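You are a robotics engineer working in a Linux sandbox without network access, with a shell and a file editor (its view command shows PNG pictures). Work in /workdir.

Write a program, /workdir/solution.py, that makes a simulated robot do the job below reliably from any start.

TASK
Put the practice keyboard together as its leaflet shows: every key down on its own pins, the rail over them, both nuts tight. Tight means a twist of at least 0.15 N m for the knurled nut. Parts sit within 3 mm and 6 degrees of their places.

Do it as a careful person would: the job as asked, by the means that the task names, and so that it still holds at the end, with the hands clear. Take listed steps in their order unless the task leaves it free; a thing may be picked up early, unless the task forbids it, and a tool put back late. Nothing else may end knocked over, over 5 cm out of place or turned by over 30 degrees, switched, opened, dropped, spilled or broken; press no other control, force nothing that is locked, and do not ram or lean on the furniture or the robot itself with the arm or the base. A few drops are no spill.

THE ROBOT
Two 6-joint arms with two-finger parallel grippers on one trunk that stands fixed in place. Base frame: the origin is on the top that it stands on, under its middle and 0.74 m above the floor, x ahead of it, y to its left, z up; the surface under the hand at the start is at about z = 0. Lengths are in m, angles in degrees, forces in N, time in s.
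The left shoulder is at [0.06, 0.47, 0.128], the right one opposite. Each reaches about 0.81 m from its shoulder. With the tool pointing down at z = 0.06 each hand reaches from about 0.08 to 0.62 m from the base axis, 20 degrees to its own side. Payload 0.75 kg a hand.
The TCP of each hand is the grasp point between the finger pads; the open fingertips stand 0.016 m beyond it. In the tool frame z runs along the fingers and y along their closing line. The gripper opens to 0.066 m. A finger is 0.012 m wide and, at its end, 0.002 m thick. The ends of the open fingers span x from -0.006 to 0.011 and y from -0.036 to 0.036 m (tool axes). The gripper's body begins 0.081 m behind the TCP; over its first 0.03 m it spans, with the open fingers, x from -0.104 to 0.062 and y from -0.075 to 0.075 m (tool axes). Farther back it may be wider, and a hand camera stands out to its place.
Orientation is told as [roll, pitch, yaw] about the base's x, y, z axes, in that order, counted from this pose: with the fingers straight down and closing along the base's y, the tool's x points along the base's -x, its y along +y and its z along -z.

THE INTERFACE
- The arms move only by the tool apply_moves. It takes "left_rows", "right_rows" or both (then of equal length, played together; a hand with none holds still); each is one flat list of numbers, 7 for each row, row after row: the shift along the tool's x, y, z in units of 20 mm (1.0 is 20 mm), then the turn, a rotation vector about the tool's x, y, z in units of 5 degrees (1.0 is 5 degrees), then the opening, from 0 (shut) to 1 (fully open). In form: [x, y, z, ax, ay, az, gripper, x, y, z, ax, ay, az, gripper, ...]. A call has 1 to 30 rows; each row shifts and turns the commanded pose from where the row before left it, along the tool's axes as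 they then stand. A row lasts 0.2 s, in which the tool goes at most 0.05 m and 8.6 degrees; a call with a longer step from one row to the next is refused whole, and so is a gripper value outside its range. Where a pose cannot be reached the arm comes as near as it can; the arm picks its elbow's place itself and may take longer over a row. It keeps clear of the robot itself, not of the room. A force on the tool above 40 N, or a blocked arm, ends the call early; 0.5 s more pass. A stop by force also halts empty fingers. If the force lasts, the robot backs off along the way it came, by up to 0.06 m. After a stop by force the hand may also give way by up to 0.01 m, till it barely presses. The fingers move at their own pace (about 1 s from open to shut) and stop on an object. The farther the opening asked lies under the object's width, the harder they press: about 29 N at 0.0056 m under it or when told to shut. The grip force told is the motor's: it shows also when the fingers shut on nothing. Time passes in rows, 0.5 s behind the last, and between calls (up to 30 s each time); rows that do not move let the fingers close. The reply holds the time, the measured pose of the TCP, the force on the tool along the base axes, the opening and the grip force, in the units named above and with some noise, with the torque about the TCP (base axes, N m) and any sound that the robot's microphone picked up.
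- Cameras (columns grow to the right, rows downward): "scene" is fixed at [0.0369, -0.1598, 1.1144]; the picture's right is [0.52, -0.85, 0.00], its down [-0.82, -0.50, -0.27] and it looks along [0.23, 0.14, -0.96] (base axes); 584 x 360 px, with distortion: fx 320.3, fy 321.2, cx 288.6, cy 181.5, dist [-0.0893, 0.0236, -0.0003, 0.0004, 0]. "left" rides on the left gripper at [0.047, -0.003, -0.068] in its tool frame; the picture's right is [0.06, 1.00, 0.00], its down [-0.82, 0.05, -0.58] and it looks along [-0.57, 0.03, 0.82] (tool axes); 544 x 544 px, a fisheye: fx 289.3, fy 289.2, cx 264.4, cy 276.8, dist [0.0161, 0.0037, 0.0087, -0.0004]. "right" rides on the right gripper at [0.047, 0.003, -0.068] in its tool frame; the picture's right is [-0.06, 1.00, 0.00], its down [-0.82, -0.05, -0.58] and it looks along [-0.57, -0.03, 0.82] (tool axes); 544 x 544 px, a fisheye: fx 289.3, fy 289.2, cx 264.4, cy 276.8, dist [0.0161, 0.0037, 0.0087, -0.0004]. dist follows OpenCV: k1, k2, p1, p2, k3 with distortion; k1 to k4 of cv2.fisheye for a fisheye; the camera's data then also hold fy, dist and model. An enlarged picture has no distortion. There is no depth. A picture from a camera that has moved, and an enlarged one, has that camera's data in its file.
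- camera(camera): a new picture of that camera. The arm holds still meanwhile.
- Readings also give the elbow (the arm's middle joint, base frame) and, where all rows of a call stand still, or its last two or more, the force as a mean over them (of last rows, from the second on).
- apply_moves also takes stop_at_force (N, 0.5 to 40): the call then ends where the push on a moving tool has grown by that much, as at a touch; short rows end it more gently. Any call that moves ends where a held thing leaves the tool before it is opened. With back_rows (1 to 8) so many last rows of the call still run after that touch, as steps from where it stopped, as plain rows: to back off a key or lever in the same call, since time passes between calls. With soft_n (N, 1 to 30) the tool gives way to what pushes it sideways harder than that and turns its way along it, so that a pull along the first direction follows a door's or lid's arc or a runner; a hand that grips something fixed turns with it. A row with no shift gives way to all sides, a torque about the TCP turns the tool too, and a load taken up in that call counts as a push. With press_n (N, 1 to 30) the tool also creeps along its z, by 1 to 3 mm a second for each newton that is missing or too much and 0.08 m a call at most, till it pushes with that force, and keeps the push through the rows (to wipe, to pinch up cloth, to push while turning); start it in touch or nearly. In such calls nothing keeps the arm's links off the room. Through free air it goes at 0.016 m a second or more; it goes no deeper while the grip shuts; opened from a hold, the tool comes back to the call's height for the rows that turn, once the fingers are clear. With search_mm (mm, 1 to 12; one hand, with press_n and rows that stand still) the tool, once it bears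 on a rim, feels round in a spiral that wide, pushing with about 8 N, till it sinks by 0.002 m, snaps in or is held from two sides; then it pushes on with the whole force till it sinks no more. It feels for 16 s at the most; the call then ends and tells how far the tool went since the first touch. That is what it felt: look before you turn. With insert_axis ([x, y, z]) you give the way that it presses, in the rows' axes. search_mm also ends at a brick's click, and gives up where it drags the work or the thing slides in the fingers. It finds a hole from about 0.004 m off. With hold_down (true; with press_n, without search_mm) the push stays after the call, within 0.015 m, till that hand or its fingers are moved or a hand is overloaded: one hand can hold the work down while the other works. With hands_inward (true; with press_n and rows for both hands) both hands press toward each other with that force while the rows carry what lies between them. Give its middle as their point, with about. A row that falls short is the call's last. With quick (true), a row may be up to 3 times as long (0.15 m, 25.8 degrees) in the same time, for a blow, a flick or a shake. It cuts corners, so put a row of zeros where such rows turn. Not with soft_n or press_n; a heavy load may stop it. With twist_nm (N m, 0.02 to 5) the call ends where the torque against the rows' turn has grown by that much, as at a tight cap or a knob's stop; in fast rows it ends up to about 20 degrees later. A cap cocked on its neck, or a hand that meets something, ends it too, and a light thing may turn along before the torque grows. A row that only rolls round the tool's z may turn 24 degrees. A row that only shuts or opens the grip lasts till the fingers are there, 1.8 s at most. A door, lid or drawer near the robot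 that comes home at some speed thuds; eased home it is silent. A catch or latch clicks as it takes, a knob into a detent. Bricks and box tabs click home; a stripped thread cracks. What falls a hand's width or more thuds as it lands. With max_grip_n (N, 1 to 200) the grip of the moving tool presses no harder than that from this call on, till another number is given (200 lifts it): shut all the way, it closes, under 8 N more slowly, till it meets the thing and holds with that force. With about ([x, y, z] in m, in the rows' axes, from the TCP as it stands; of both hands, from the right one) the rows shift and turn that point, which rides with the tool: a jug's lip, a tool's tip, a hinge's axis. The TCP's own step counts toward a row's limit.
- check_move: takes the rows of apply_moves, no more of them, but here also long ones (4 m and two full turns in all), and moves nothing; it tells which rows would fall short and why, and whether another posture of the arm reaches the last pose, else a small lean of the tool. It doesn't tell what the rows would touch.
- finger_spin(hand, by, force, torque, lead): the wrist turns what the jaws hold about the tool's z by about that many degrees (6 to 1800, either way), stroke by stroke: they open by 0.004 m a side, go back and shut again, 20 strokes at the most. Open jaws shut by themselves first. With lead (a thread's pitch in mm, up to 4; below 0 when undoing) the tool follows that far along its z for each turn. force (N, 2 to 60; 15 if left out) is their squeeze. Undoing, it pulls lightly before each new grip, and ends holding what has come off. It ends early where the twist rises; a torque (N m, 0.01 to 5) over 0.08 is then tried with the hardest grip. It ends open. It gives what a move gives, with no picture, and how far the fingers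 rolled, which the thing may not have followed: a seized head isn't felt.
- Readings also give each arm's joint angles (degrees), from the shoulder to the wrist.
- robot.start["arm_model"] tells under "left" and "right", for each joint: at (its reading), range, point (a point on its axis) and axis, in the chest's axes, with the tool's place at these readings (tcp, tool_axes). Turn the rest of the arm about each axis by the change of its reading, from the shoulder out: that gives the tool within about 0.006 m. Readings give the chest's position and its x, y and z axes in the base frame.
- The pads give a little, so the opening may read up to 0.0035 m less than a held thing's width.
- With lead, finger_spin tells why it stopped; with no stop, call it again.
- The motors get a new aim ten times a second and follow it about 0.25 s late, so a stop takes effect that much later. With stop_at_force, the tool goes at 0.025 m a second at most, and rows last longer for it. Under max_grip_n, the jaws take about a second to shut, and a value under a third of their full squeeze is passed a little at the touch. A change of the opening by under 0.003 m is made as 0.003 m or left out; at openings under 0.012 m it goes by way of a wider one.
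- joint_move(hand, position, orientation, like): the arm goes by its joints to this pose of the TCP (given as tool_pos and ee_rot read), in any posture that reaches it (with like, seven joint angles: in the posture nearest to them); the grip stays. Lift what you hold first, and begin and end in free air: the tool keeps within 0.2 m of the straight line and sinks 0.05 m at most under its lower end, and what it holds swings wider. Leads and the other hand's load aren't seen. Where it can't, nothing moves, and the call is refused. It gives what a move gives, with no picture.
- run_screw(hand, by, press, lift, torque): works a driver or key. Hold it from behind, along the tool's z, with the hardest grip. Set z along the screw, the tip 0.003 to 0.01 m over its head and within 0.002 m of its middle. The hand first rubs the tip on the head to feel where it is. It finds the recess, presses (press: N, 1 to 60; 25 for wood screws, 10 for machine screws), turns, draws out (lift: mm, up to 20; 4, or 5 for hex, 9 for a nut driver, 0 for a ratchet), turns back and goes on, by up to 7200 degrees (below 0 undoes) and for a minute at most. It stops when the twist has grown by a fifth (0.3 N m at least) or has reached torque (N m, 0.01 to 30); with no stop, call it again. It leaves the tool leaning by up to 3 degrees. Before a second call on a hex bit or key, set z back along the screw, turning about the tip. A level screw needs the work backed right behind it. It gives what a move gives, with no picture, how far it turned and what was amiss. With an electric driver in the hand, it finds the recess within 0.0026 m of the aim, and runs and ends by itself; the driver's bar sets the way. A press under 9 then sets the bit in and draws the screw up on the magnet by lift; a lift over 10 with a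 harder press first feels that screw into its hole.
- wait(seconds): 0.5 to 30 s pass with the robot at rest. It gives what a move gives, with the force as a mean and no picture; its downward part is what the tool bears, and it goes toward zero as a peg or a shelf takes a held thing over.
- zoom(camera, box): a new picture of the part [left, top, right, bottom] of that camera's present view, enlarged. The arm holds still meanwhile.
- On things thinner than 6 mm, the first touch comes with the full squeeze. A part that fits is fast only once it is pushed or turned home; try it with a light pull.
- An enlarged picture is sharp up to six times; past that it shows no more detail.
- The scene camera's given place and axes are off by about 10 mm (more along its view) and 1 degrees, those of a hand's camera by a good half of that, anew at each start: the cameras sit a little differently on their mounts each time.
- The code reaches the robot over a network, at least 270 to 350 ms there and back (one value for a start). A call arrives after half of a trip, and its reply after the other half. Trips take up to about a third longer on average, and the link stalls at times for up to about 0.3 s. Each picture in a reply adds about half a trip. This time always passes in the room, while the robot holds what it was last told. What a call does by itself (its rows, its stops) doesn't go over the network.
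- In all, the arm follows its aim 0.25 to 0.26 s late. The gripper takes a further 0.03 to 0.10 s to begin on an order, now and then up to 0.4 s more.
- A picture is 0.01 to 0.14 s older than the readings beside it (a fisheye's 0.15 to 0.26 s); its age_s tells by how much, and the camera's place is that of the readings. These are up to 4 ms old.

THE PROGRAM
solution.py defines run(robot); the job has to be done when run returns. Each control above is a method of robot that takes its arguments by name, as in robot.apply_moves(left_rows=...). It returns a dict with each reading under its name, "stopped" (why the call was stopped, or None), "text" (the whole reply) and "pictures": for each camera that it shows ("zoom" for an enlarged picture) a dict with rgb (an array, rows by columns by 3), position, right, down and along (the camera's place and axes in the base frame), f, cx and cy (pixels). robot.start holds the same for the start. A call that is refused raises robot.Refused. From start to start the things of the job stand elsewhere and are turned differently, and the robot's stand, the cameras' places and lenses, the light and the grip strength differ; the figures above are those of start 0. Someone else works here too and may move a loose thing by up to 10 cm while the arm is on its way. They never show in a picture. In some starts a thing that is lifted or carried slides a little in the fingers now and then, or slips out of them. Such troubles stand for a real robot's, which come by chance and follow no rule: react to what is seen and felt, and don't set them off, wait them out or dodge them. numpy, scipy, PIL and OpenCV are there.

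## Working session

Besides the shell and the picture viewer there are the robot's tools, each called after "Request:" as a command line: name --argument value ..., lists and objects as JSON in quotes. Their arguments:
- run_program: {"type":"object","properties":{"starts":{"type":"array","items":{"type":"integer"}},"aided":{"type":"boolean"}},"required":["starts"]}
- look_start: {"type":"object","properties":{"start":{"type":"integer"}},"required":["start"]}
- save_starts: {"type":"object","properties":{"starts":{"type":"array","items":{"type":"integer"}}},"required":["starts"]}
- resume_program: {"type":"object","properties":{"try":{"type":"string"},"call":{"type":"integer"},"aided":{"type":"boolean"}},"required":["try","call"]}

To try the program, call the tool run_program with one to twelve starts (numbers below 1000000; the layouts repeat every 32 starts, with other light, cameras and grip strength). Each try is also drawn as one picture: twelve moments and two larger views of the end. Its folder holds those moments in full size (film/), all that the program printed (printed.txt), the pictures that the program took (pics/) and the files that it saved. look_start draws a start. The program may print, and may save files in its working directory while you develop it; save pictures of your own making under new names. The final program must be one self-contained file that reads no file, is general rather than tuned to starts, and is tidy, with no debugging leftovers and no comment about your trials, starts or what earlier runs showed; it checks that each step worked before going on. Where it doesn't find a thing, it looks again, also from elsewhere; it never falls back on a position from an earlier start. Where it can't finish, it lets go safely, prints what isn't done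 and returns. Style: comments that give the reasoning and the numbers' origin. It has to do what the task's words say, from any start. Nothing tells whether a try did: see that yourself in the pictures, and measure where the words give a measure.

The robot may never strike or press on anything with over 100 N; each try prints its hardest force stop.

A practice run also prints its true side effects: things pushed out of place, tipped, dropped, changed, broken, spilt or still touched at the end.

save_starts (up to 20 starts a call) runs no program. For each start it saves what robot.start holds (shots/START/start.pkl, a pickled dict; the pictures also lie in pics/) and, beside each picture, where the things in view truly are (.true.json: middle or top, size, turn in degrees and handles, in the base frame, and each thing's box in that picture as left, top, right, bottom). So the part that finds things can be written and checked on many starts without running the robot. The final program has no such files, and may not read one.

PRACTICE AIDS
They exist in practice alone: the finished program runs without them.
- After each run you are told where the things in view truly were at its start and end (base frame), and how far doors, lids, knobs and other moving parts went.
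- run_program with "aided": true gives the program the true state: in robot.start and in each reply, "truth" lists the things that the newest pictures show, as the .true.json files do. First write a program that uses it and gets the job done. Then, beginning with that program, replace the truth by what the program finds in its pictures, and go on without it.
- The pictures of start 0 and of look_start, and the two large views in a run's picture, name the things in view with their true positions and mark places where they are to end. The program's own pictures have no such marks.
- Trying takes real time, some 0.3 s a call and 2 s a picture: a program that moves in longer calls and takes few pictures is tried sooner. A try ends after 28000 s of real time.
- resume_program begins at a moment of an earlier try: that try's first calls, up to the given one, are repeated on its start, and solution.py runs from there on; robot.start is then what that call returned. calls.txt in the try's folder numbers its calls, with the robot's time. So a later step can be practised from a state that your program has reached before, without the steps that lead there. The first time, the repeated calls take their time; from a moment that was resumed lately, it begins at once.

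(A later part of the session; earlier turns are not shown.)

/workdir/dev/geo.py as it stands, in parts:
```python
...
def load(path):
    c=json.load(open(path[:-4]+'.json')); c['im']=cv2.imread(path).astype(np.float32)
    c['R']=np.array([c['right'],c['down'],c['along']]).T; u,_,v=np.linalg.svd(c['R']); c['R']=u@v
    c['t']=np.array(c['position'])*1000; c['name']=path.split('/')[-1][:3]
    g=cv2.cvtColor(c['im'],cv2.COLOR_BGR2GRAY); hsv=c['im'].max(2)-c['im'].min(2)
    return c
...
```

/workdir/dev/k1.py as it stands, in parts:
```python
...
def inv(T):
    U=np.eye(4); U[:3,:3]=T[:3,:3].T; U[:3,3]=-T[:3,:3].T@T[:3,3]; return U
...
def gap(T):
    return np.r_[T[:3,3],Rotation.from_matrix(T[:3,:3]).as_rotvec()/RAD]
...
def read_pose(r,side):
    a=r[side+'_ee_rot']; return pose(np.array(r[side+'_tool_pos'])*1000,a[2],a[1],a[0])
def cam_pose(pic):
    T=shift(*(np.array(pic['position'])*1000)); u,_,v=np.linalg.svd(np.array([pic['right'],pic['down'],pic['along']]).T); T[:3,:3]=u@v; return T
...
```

View /workdir/pics/m.png

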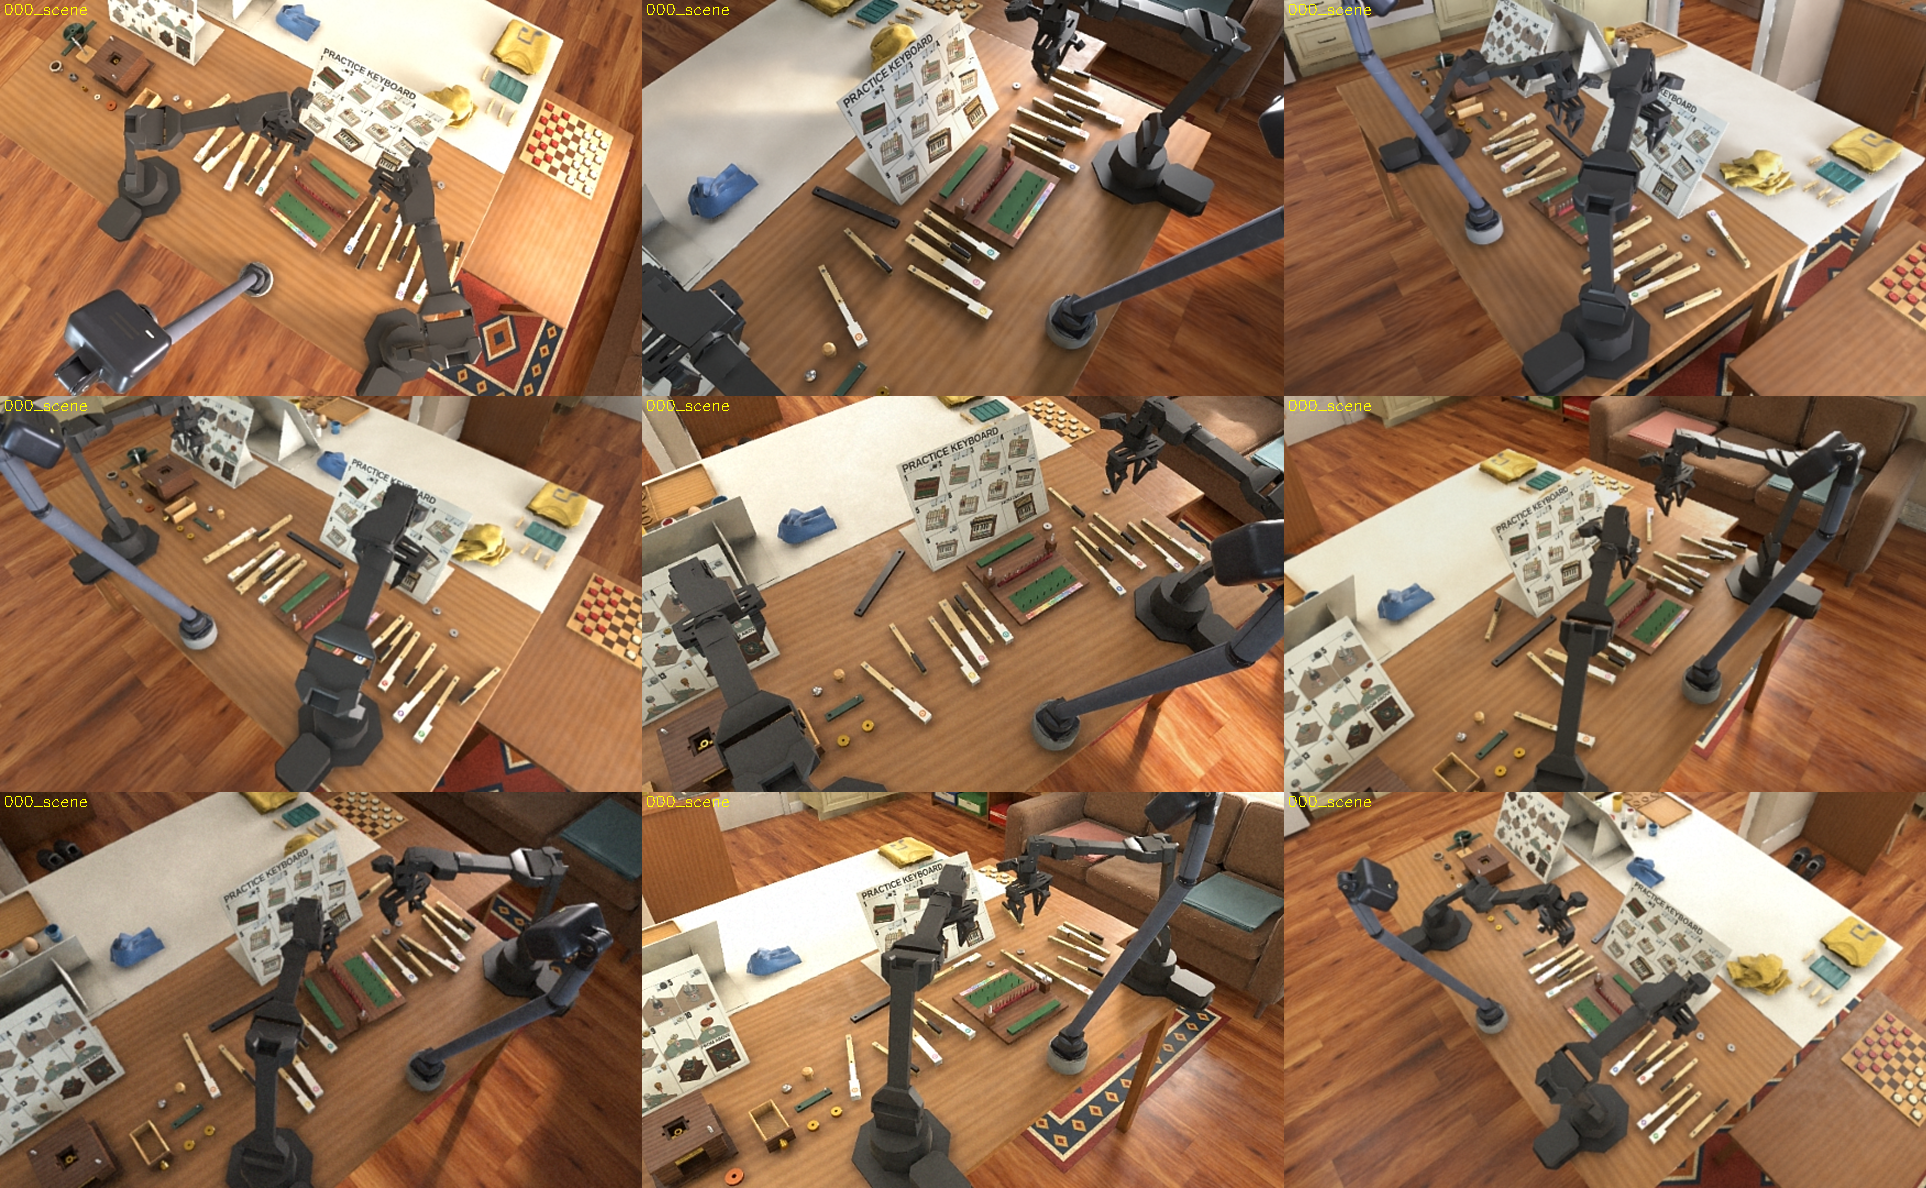

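```bash
cd /workdir; cat > dev/lay.py <<'EOF'
import json,glob,numpy as np,cv2,pickle
def layout(s):
    out=[]
    for f in sorted(glob.glob(f'/workdir/shots/{s}/pics/*.true.json')):
        for k in json.load(open(f))['things']:
            if not any(o['name']==k['name'] and np.linalg.norm(np.array(o['centre'])-k['centre'])<0.003 for o in out): out.append(k)
    return out
if __name__=='__main__':
  col={'red':(0,0,255),'orange':(0,140,255),'yellow':(0,220,220),'green':(0,200,0),'teal':(180,180,0),'blue':(255,80,0),'purple':(200,0,150),'pink':(200,150,255)}
  for page in range(2):
    tiles=[]
    for s in range(page*16,page*16+16):
        sc=0.36; im=np.full((int(720*sc),int(1350*sc),3),255,np.uint8)
        px=lambda p:(int((600-p[1])*sc),int((700-p[0])*sc))
        for y in (470,-470): cv2.circle(im,px((60,y)),int(575*sc),(200,200,200)); cv2.circle(im,px((60,y)),int(100*sc),(100,100,100))
        cv2.circle(im,px((0,0)),int(50*sc),(100,100,100))
        for k in layout(s):
            c=np.array(k['centre'][:2])*1000; w,l=np.array(k['size'][:2])*500; a=np.radians(k['yaw']); R=np.array([[np.cos(a),-np.sin(a)],[np.sin(a),np.cos(a)]])
            P=np.array([[-w,-l],[w,-l],[w,l],[-w,l]])@R.T+c
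            cv2.polylines(im,[np.array([px(p) for p in P])],True,col.get(k['name'].split()[0],(0,0,0)),1)
            if 'key' in k['name'] and 'rail' not in k['name']: cv2.circle(im,px(c+R@[0,-l*0.85]),3,col.get(k['name'].split()[0],(0,0,0)),-1)
        cv2.putText(im,str(s),(3,14),0,0.5,(0,0,0)); im[-1]=0; im[:,-1]=0; tiles.append(im)
    cv2.imwrite(f'pics/lay{page}.png',np.vstack([np.hstack(tiles[i:i+4]) for i in range(0,16,4)]))
  print(set(k['name'] for s in range(32) for k in layout(s)))
EOF
python3 dev/lay.py
```

```text
{'yellow dot key', 'purple dot key', 'key stop rail', 'green dot key', 'pink dot key', 'sharp key', 'blue dot key', 'teal dot key', 'orange dot key', 'red dot key', 'knurled nut', 'key bed'}
```

View /workdir/pics/lay0.png

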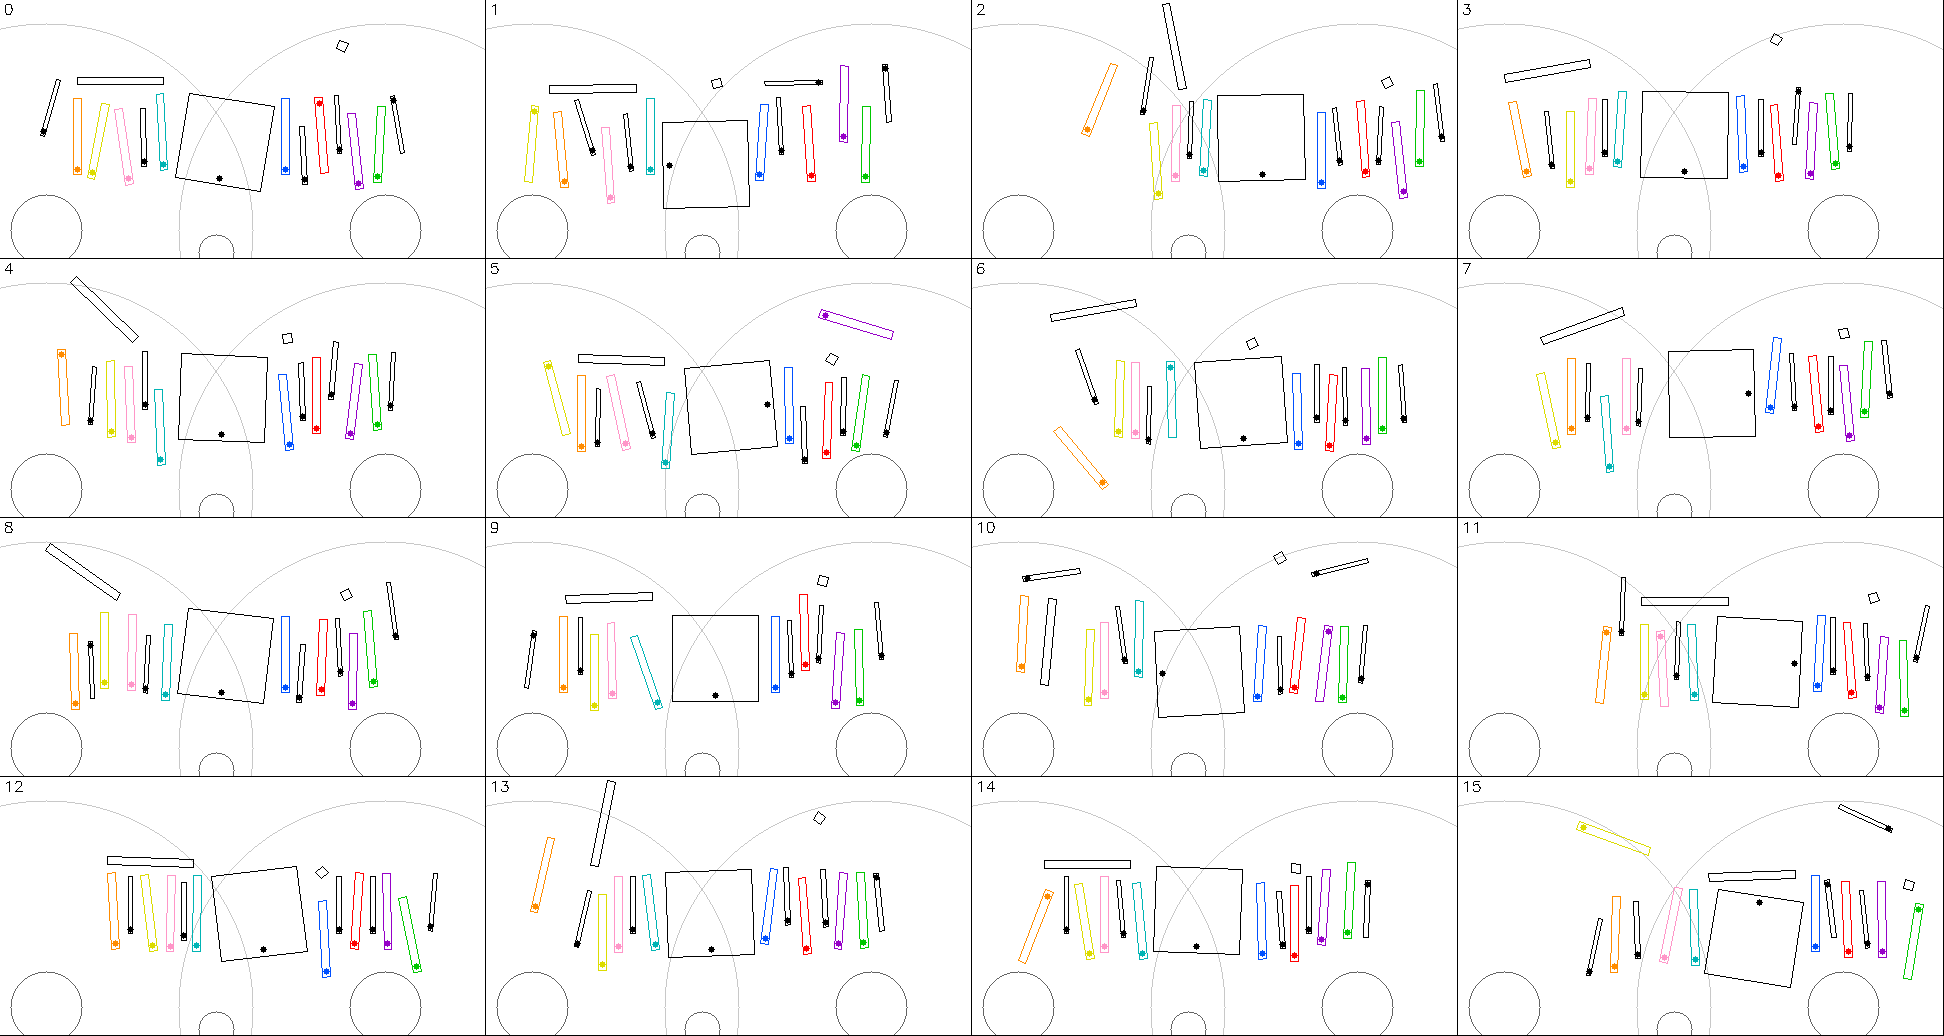

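View /workdir/pics/lay1.png

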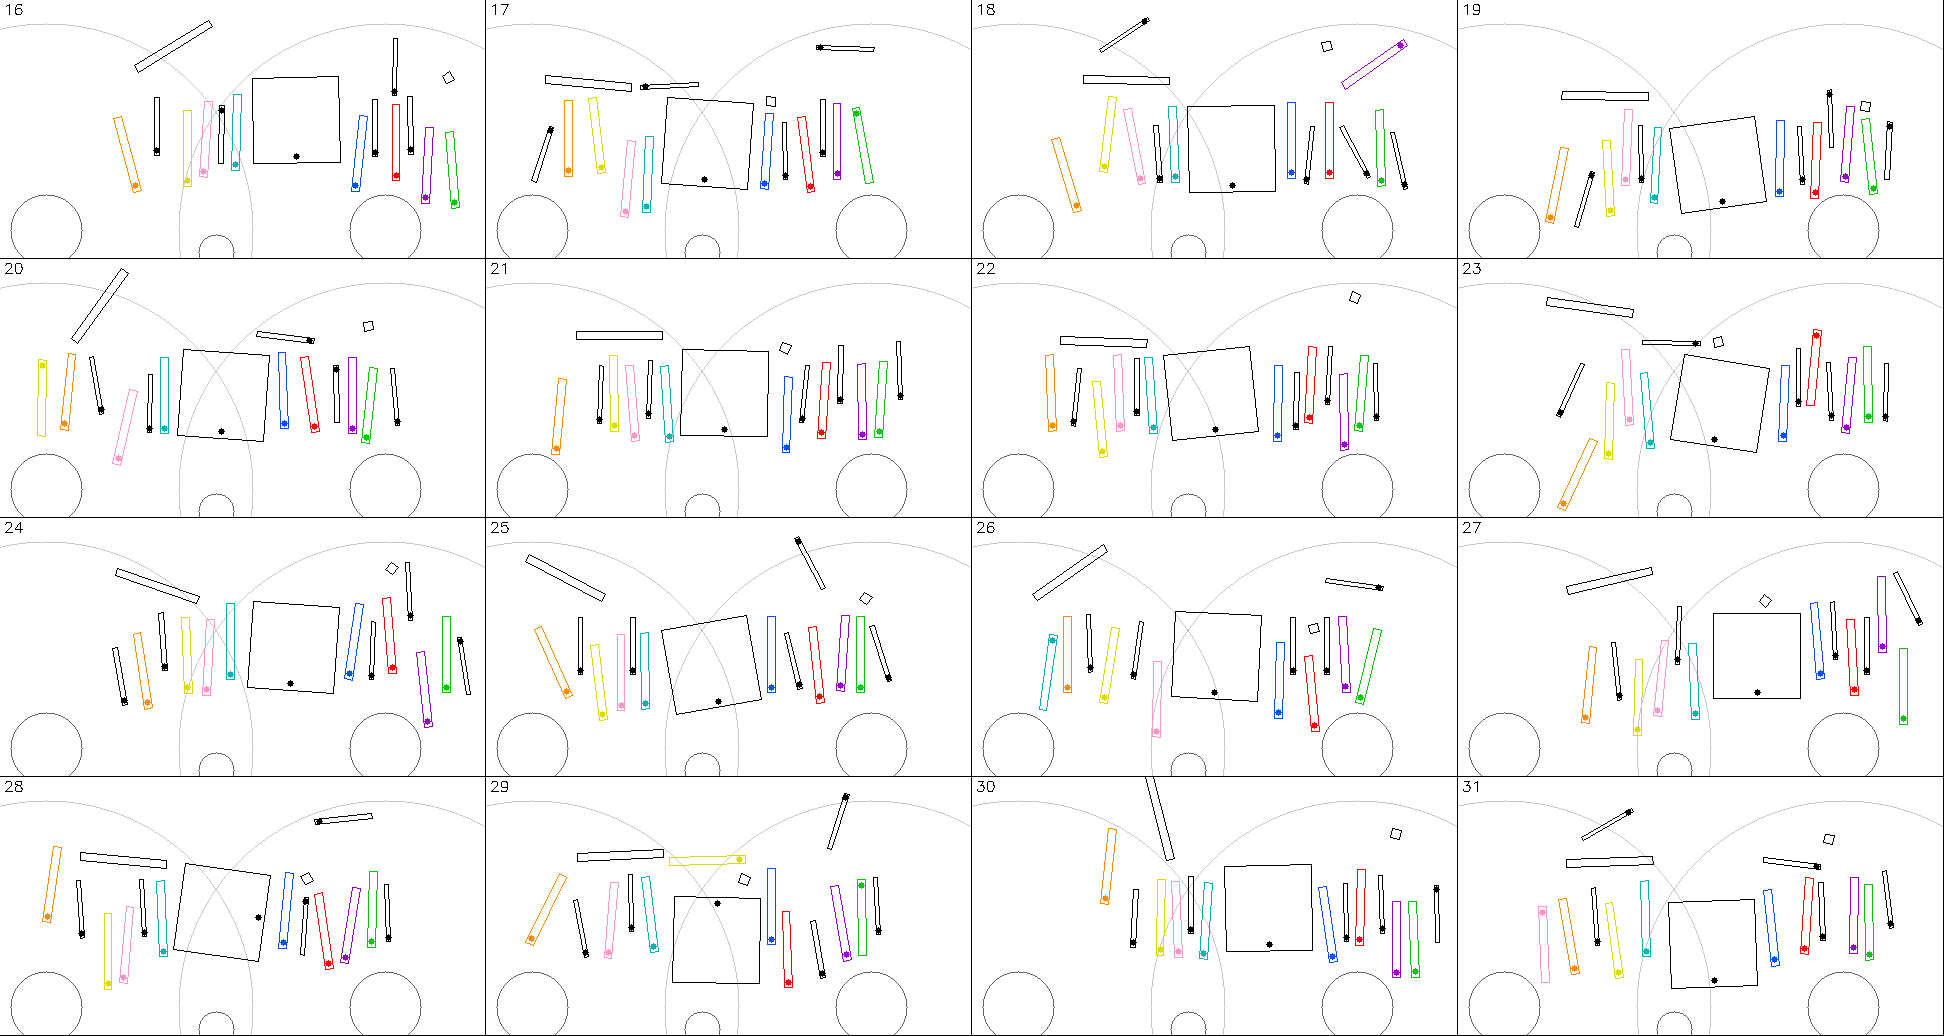

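```bash
cd /workdir; python3 - <<'EOF'
import pickle,cv2,numpy as np
log,_,_=pickle.load(open('runs/007_start0/log.pkl','rb'))
print([(i,l['tag']) for i,l in enumerate(log)][33:])
ims=[np.asarray(log[i]['pic']['rgb'])[...,::-1] for i in (35,36,37,38,40,42)]
im=np.vstack([np.hstack(ims[:3]),np.hstack(ims[3:])])
cv2.imwrite('pics/m.png',cv2.resize(im,None,fx=1.2,fy=1.2,interpolation=cv2.INTER_CUBIC))
EOF
```

```text
[(33, 'nut'), (34, 'nut'), (35, 'hover'), (36, 'low'), (37, 'down'), (38, 'shut'), (39, 'up'), (40, 'bed'), (41, 'bed'), (42, 'bed15'), (43, 'under'), (44, 'under'), (45, 'under'), (46, 'under'), (47, 'under'), (48, 'under')]
```

View /workdir/pics/m.png

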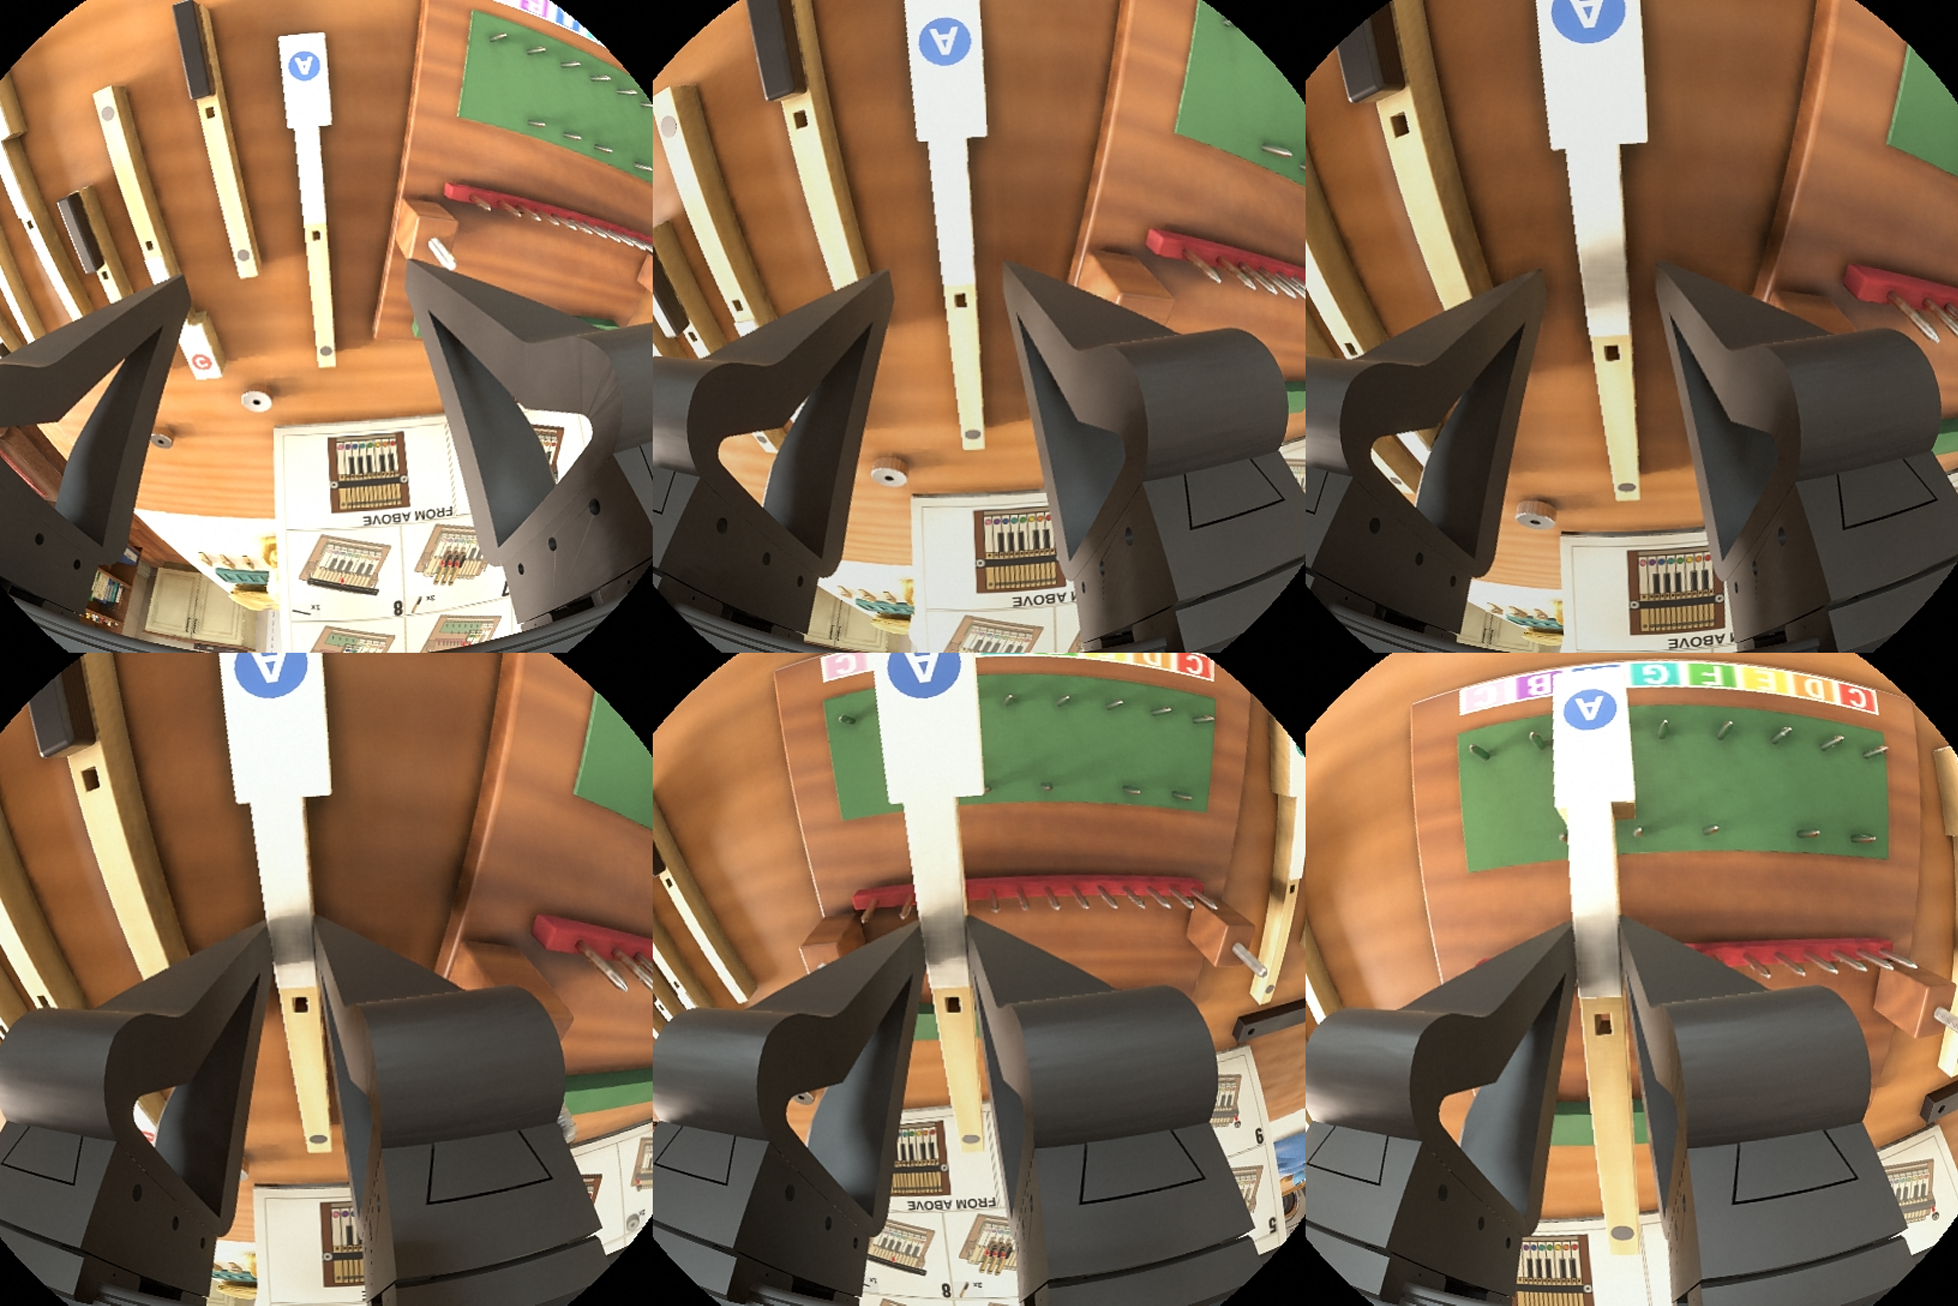

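```bash
cd /workdir; python3 - <<'EOF'
import sys; sys.path.insert(0,'/workdir/dev')
from k1 import *
np.set_printoptions(precision=3,suppress=True,linewidth=200)
d=pickle.load(open('shots/0/start.pkl','rb'))
print(d.keys()); print(d['arm_model']['right']); print({k:v for k,v in d['pictures']['right'].items() if k!='rgb'})
G={s:[] for s in ('left','right')}
for st in range(32):
    d=pickle.load(open(f'/workdir/shots/{st}/start.pkl','rb'))
    for s in G: G[s].append(gap(inv(read_pose(d,s))@cam_pose(d['pictures'][s])))
    if st%4==0: print(st,d['left_tool_pos'],d['left_ee_rot'],d['right_tool_pos'],d['right_ee_rot'])
for s in G: print(s,np.mean(G[s],0),np.std(G[s],0))
EOF
```

```text
dict_keys(['stopped', 'text', 't', 'left_tool_pos', 'left_ee_rot', 'left_force', 'left_ft_torque', 'left_opening', 'left_grasp_force', 'left_joint angles', 'left_elbow', 'right_tool_pos', 'right_ee_rot', 'right_force', 'right_ft_torque', 'right_opening', 'right_grasp_force', 'right_joint angles', 'right_elbow', 'chest position', 'chest axes', 'pictures', 'arm_model'])
{'at': [40.47, 6.26, 0.0, 82.96, -0.08, 91.7, 40.18], 'range': [[-175.0, 175.0], [-104.0, 70.0], [0.0, 0.0], [2.0, 178.0], [-175.0, 175.0], [-105.0, 126.0], [-175.0, 175.0]], 'point': [[0.06, -0.47, -0.048], [0.06, -0.47, 0.0], [0.06, -0.47, 0.0], [0.1299, -0.4104, 0.2918], [0.282, -0.2806, 0.2945], [0.3581, -0.2157, 0.2959], [0.3569, -0.2168, 0.1911]], 'axis': [[0.0, 0.0, 1.0], [-0.6491, 0.7607, 0.0], [0.0, 0.0, 0.0], [-0.6491, 0.7607, 0.0], [0.7607, 0.649, 0.0137], [-0.649, 0.7608, -0.0014], [-0.0112, -0.0113, -0.9999]], 'slides': [False, False, False, False, False, False, False], 'tcp': [0.3559, -0.2179, 0.0962], 'tool_axes': [[-0.9999, -0.0042, 0.0104], [-0.0043, 0.9999, -0.0113], [-0.0104, -0.0113, -0.9999]]}
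{'position': array([ 0.309, -0.214,  0.294]), 'right': array([ 0.056,  0.998, -0.011]), 'down': array([ 0.822, -0.04 ,  0.568]), 'along': array([ 0.567, -0.041, -0.823]), 'f': 289.3, 'cx': 264.4, 'cy': 276.8, 'fy': 289.2, 'dist': array([ 0.016,  0.004,  0.009, -0.   ]), 'model': 'fisheye', 'age_s': 0.185}
0 [0.34, 0.0927, 0.2233] [0.7, 0.6, -0.3] [0.3558, -0.2179, 0.2242] [-0.6, 0.6, 0.2]
4 [0.3328, 0.1149, 0.2234] [0.7, 0.6, -0.2] [0.3147, -0.1592, 0.2632] [-0.7, 0.5, 0.4]
8 [0.3438, 0.0754, 0.2226] [0.8, 0.6, -0.4] [0.341, -0.2408, 0.2245] [-0.4, 0.7, 0.2]
12 [0.3966, 0.4712, 0.2976] [0.1, 0.8, 0.0] [0.296, -0.3317, 0.3028] [-0.5, 0.6, 0.1]
16 [0.3963, 0.4708, 0.2591] [0.2, 0.8, 0.0] [0.3095, -0.4433, 0.2649] [-0.2, 0.6, 0.0]
20 [0.349, 0.0474, 0.2226] [0.8, 0.6, -0.4] [0.3058, -0.1763, 0.2783] [-0.6, 0.5, 0.2]
24 [0.3967, 0.4709, 0.2927] [-0.1, 0.8, 0.1] [0.2661, -0.3607, 0.2986] [-0.1, 0.5, 0.1]
28 [0.3386, 0.0979, 0.2243] [0.7, 0.5, -0.2] [0.3083, -0.171, 0.2498] [-0.6, 0.5, 0.3]
left [ 47.018  -2.736 -68.108 -28.094 -26.456  83.63 ] [0.131 0.146 0.186 0.056 0.058 0.054]
right [ 47.305   3.066 -68.928 -26.883 -28.538  90.206] [0.991 0.861 0.526 0.059 0.053 0.065]
```

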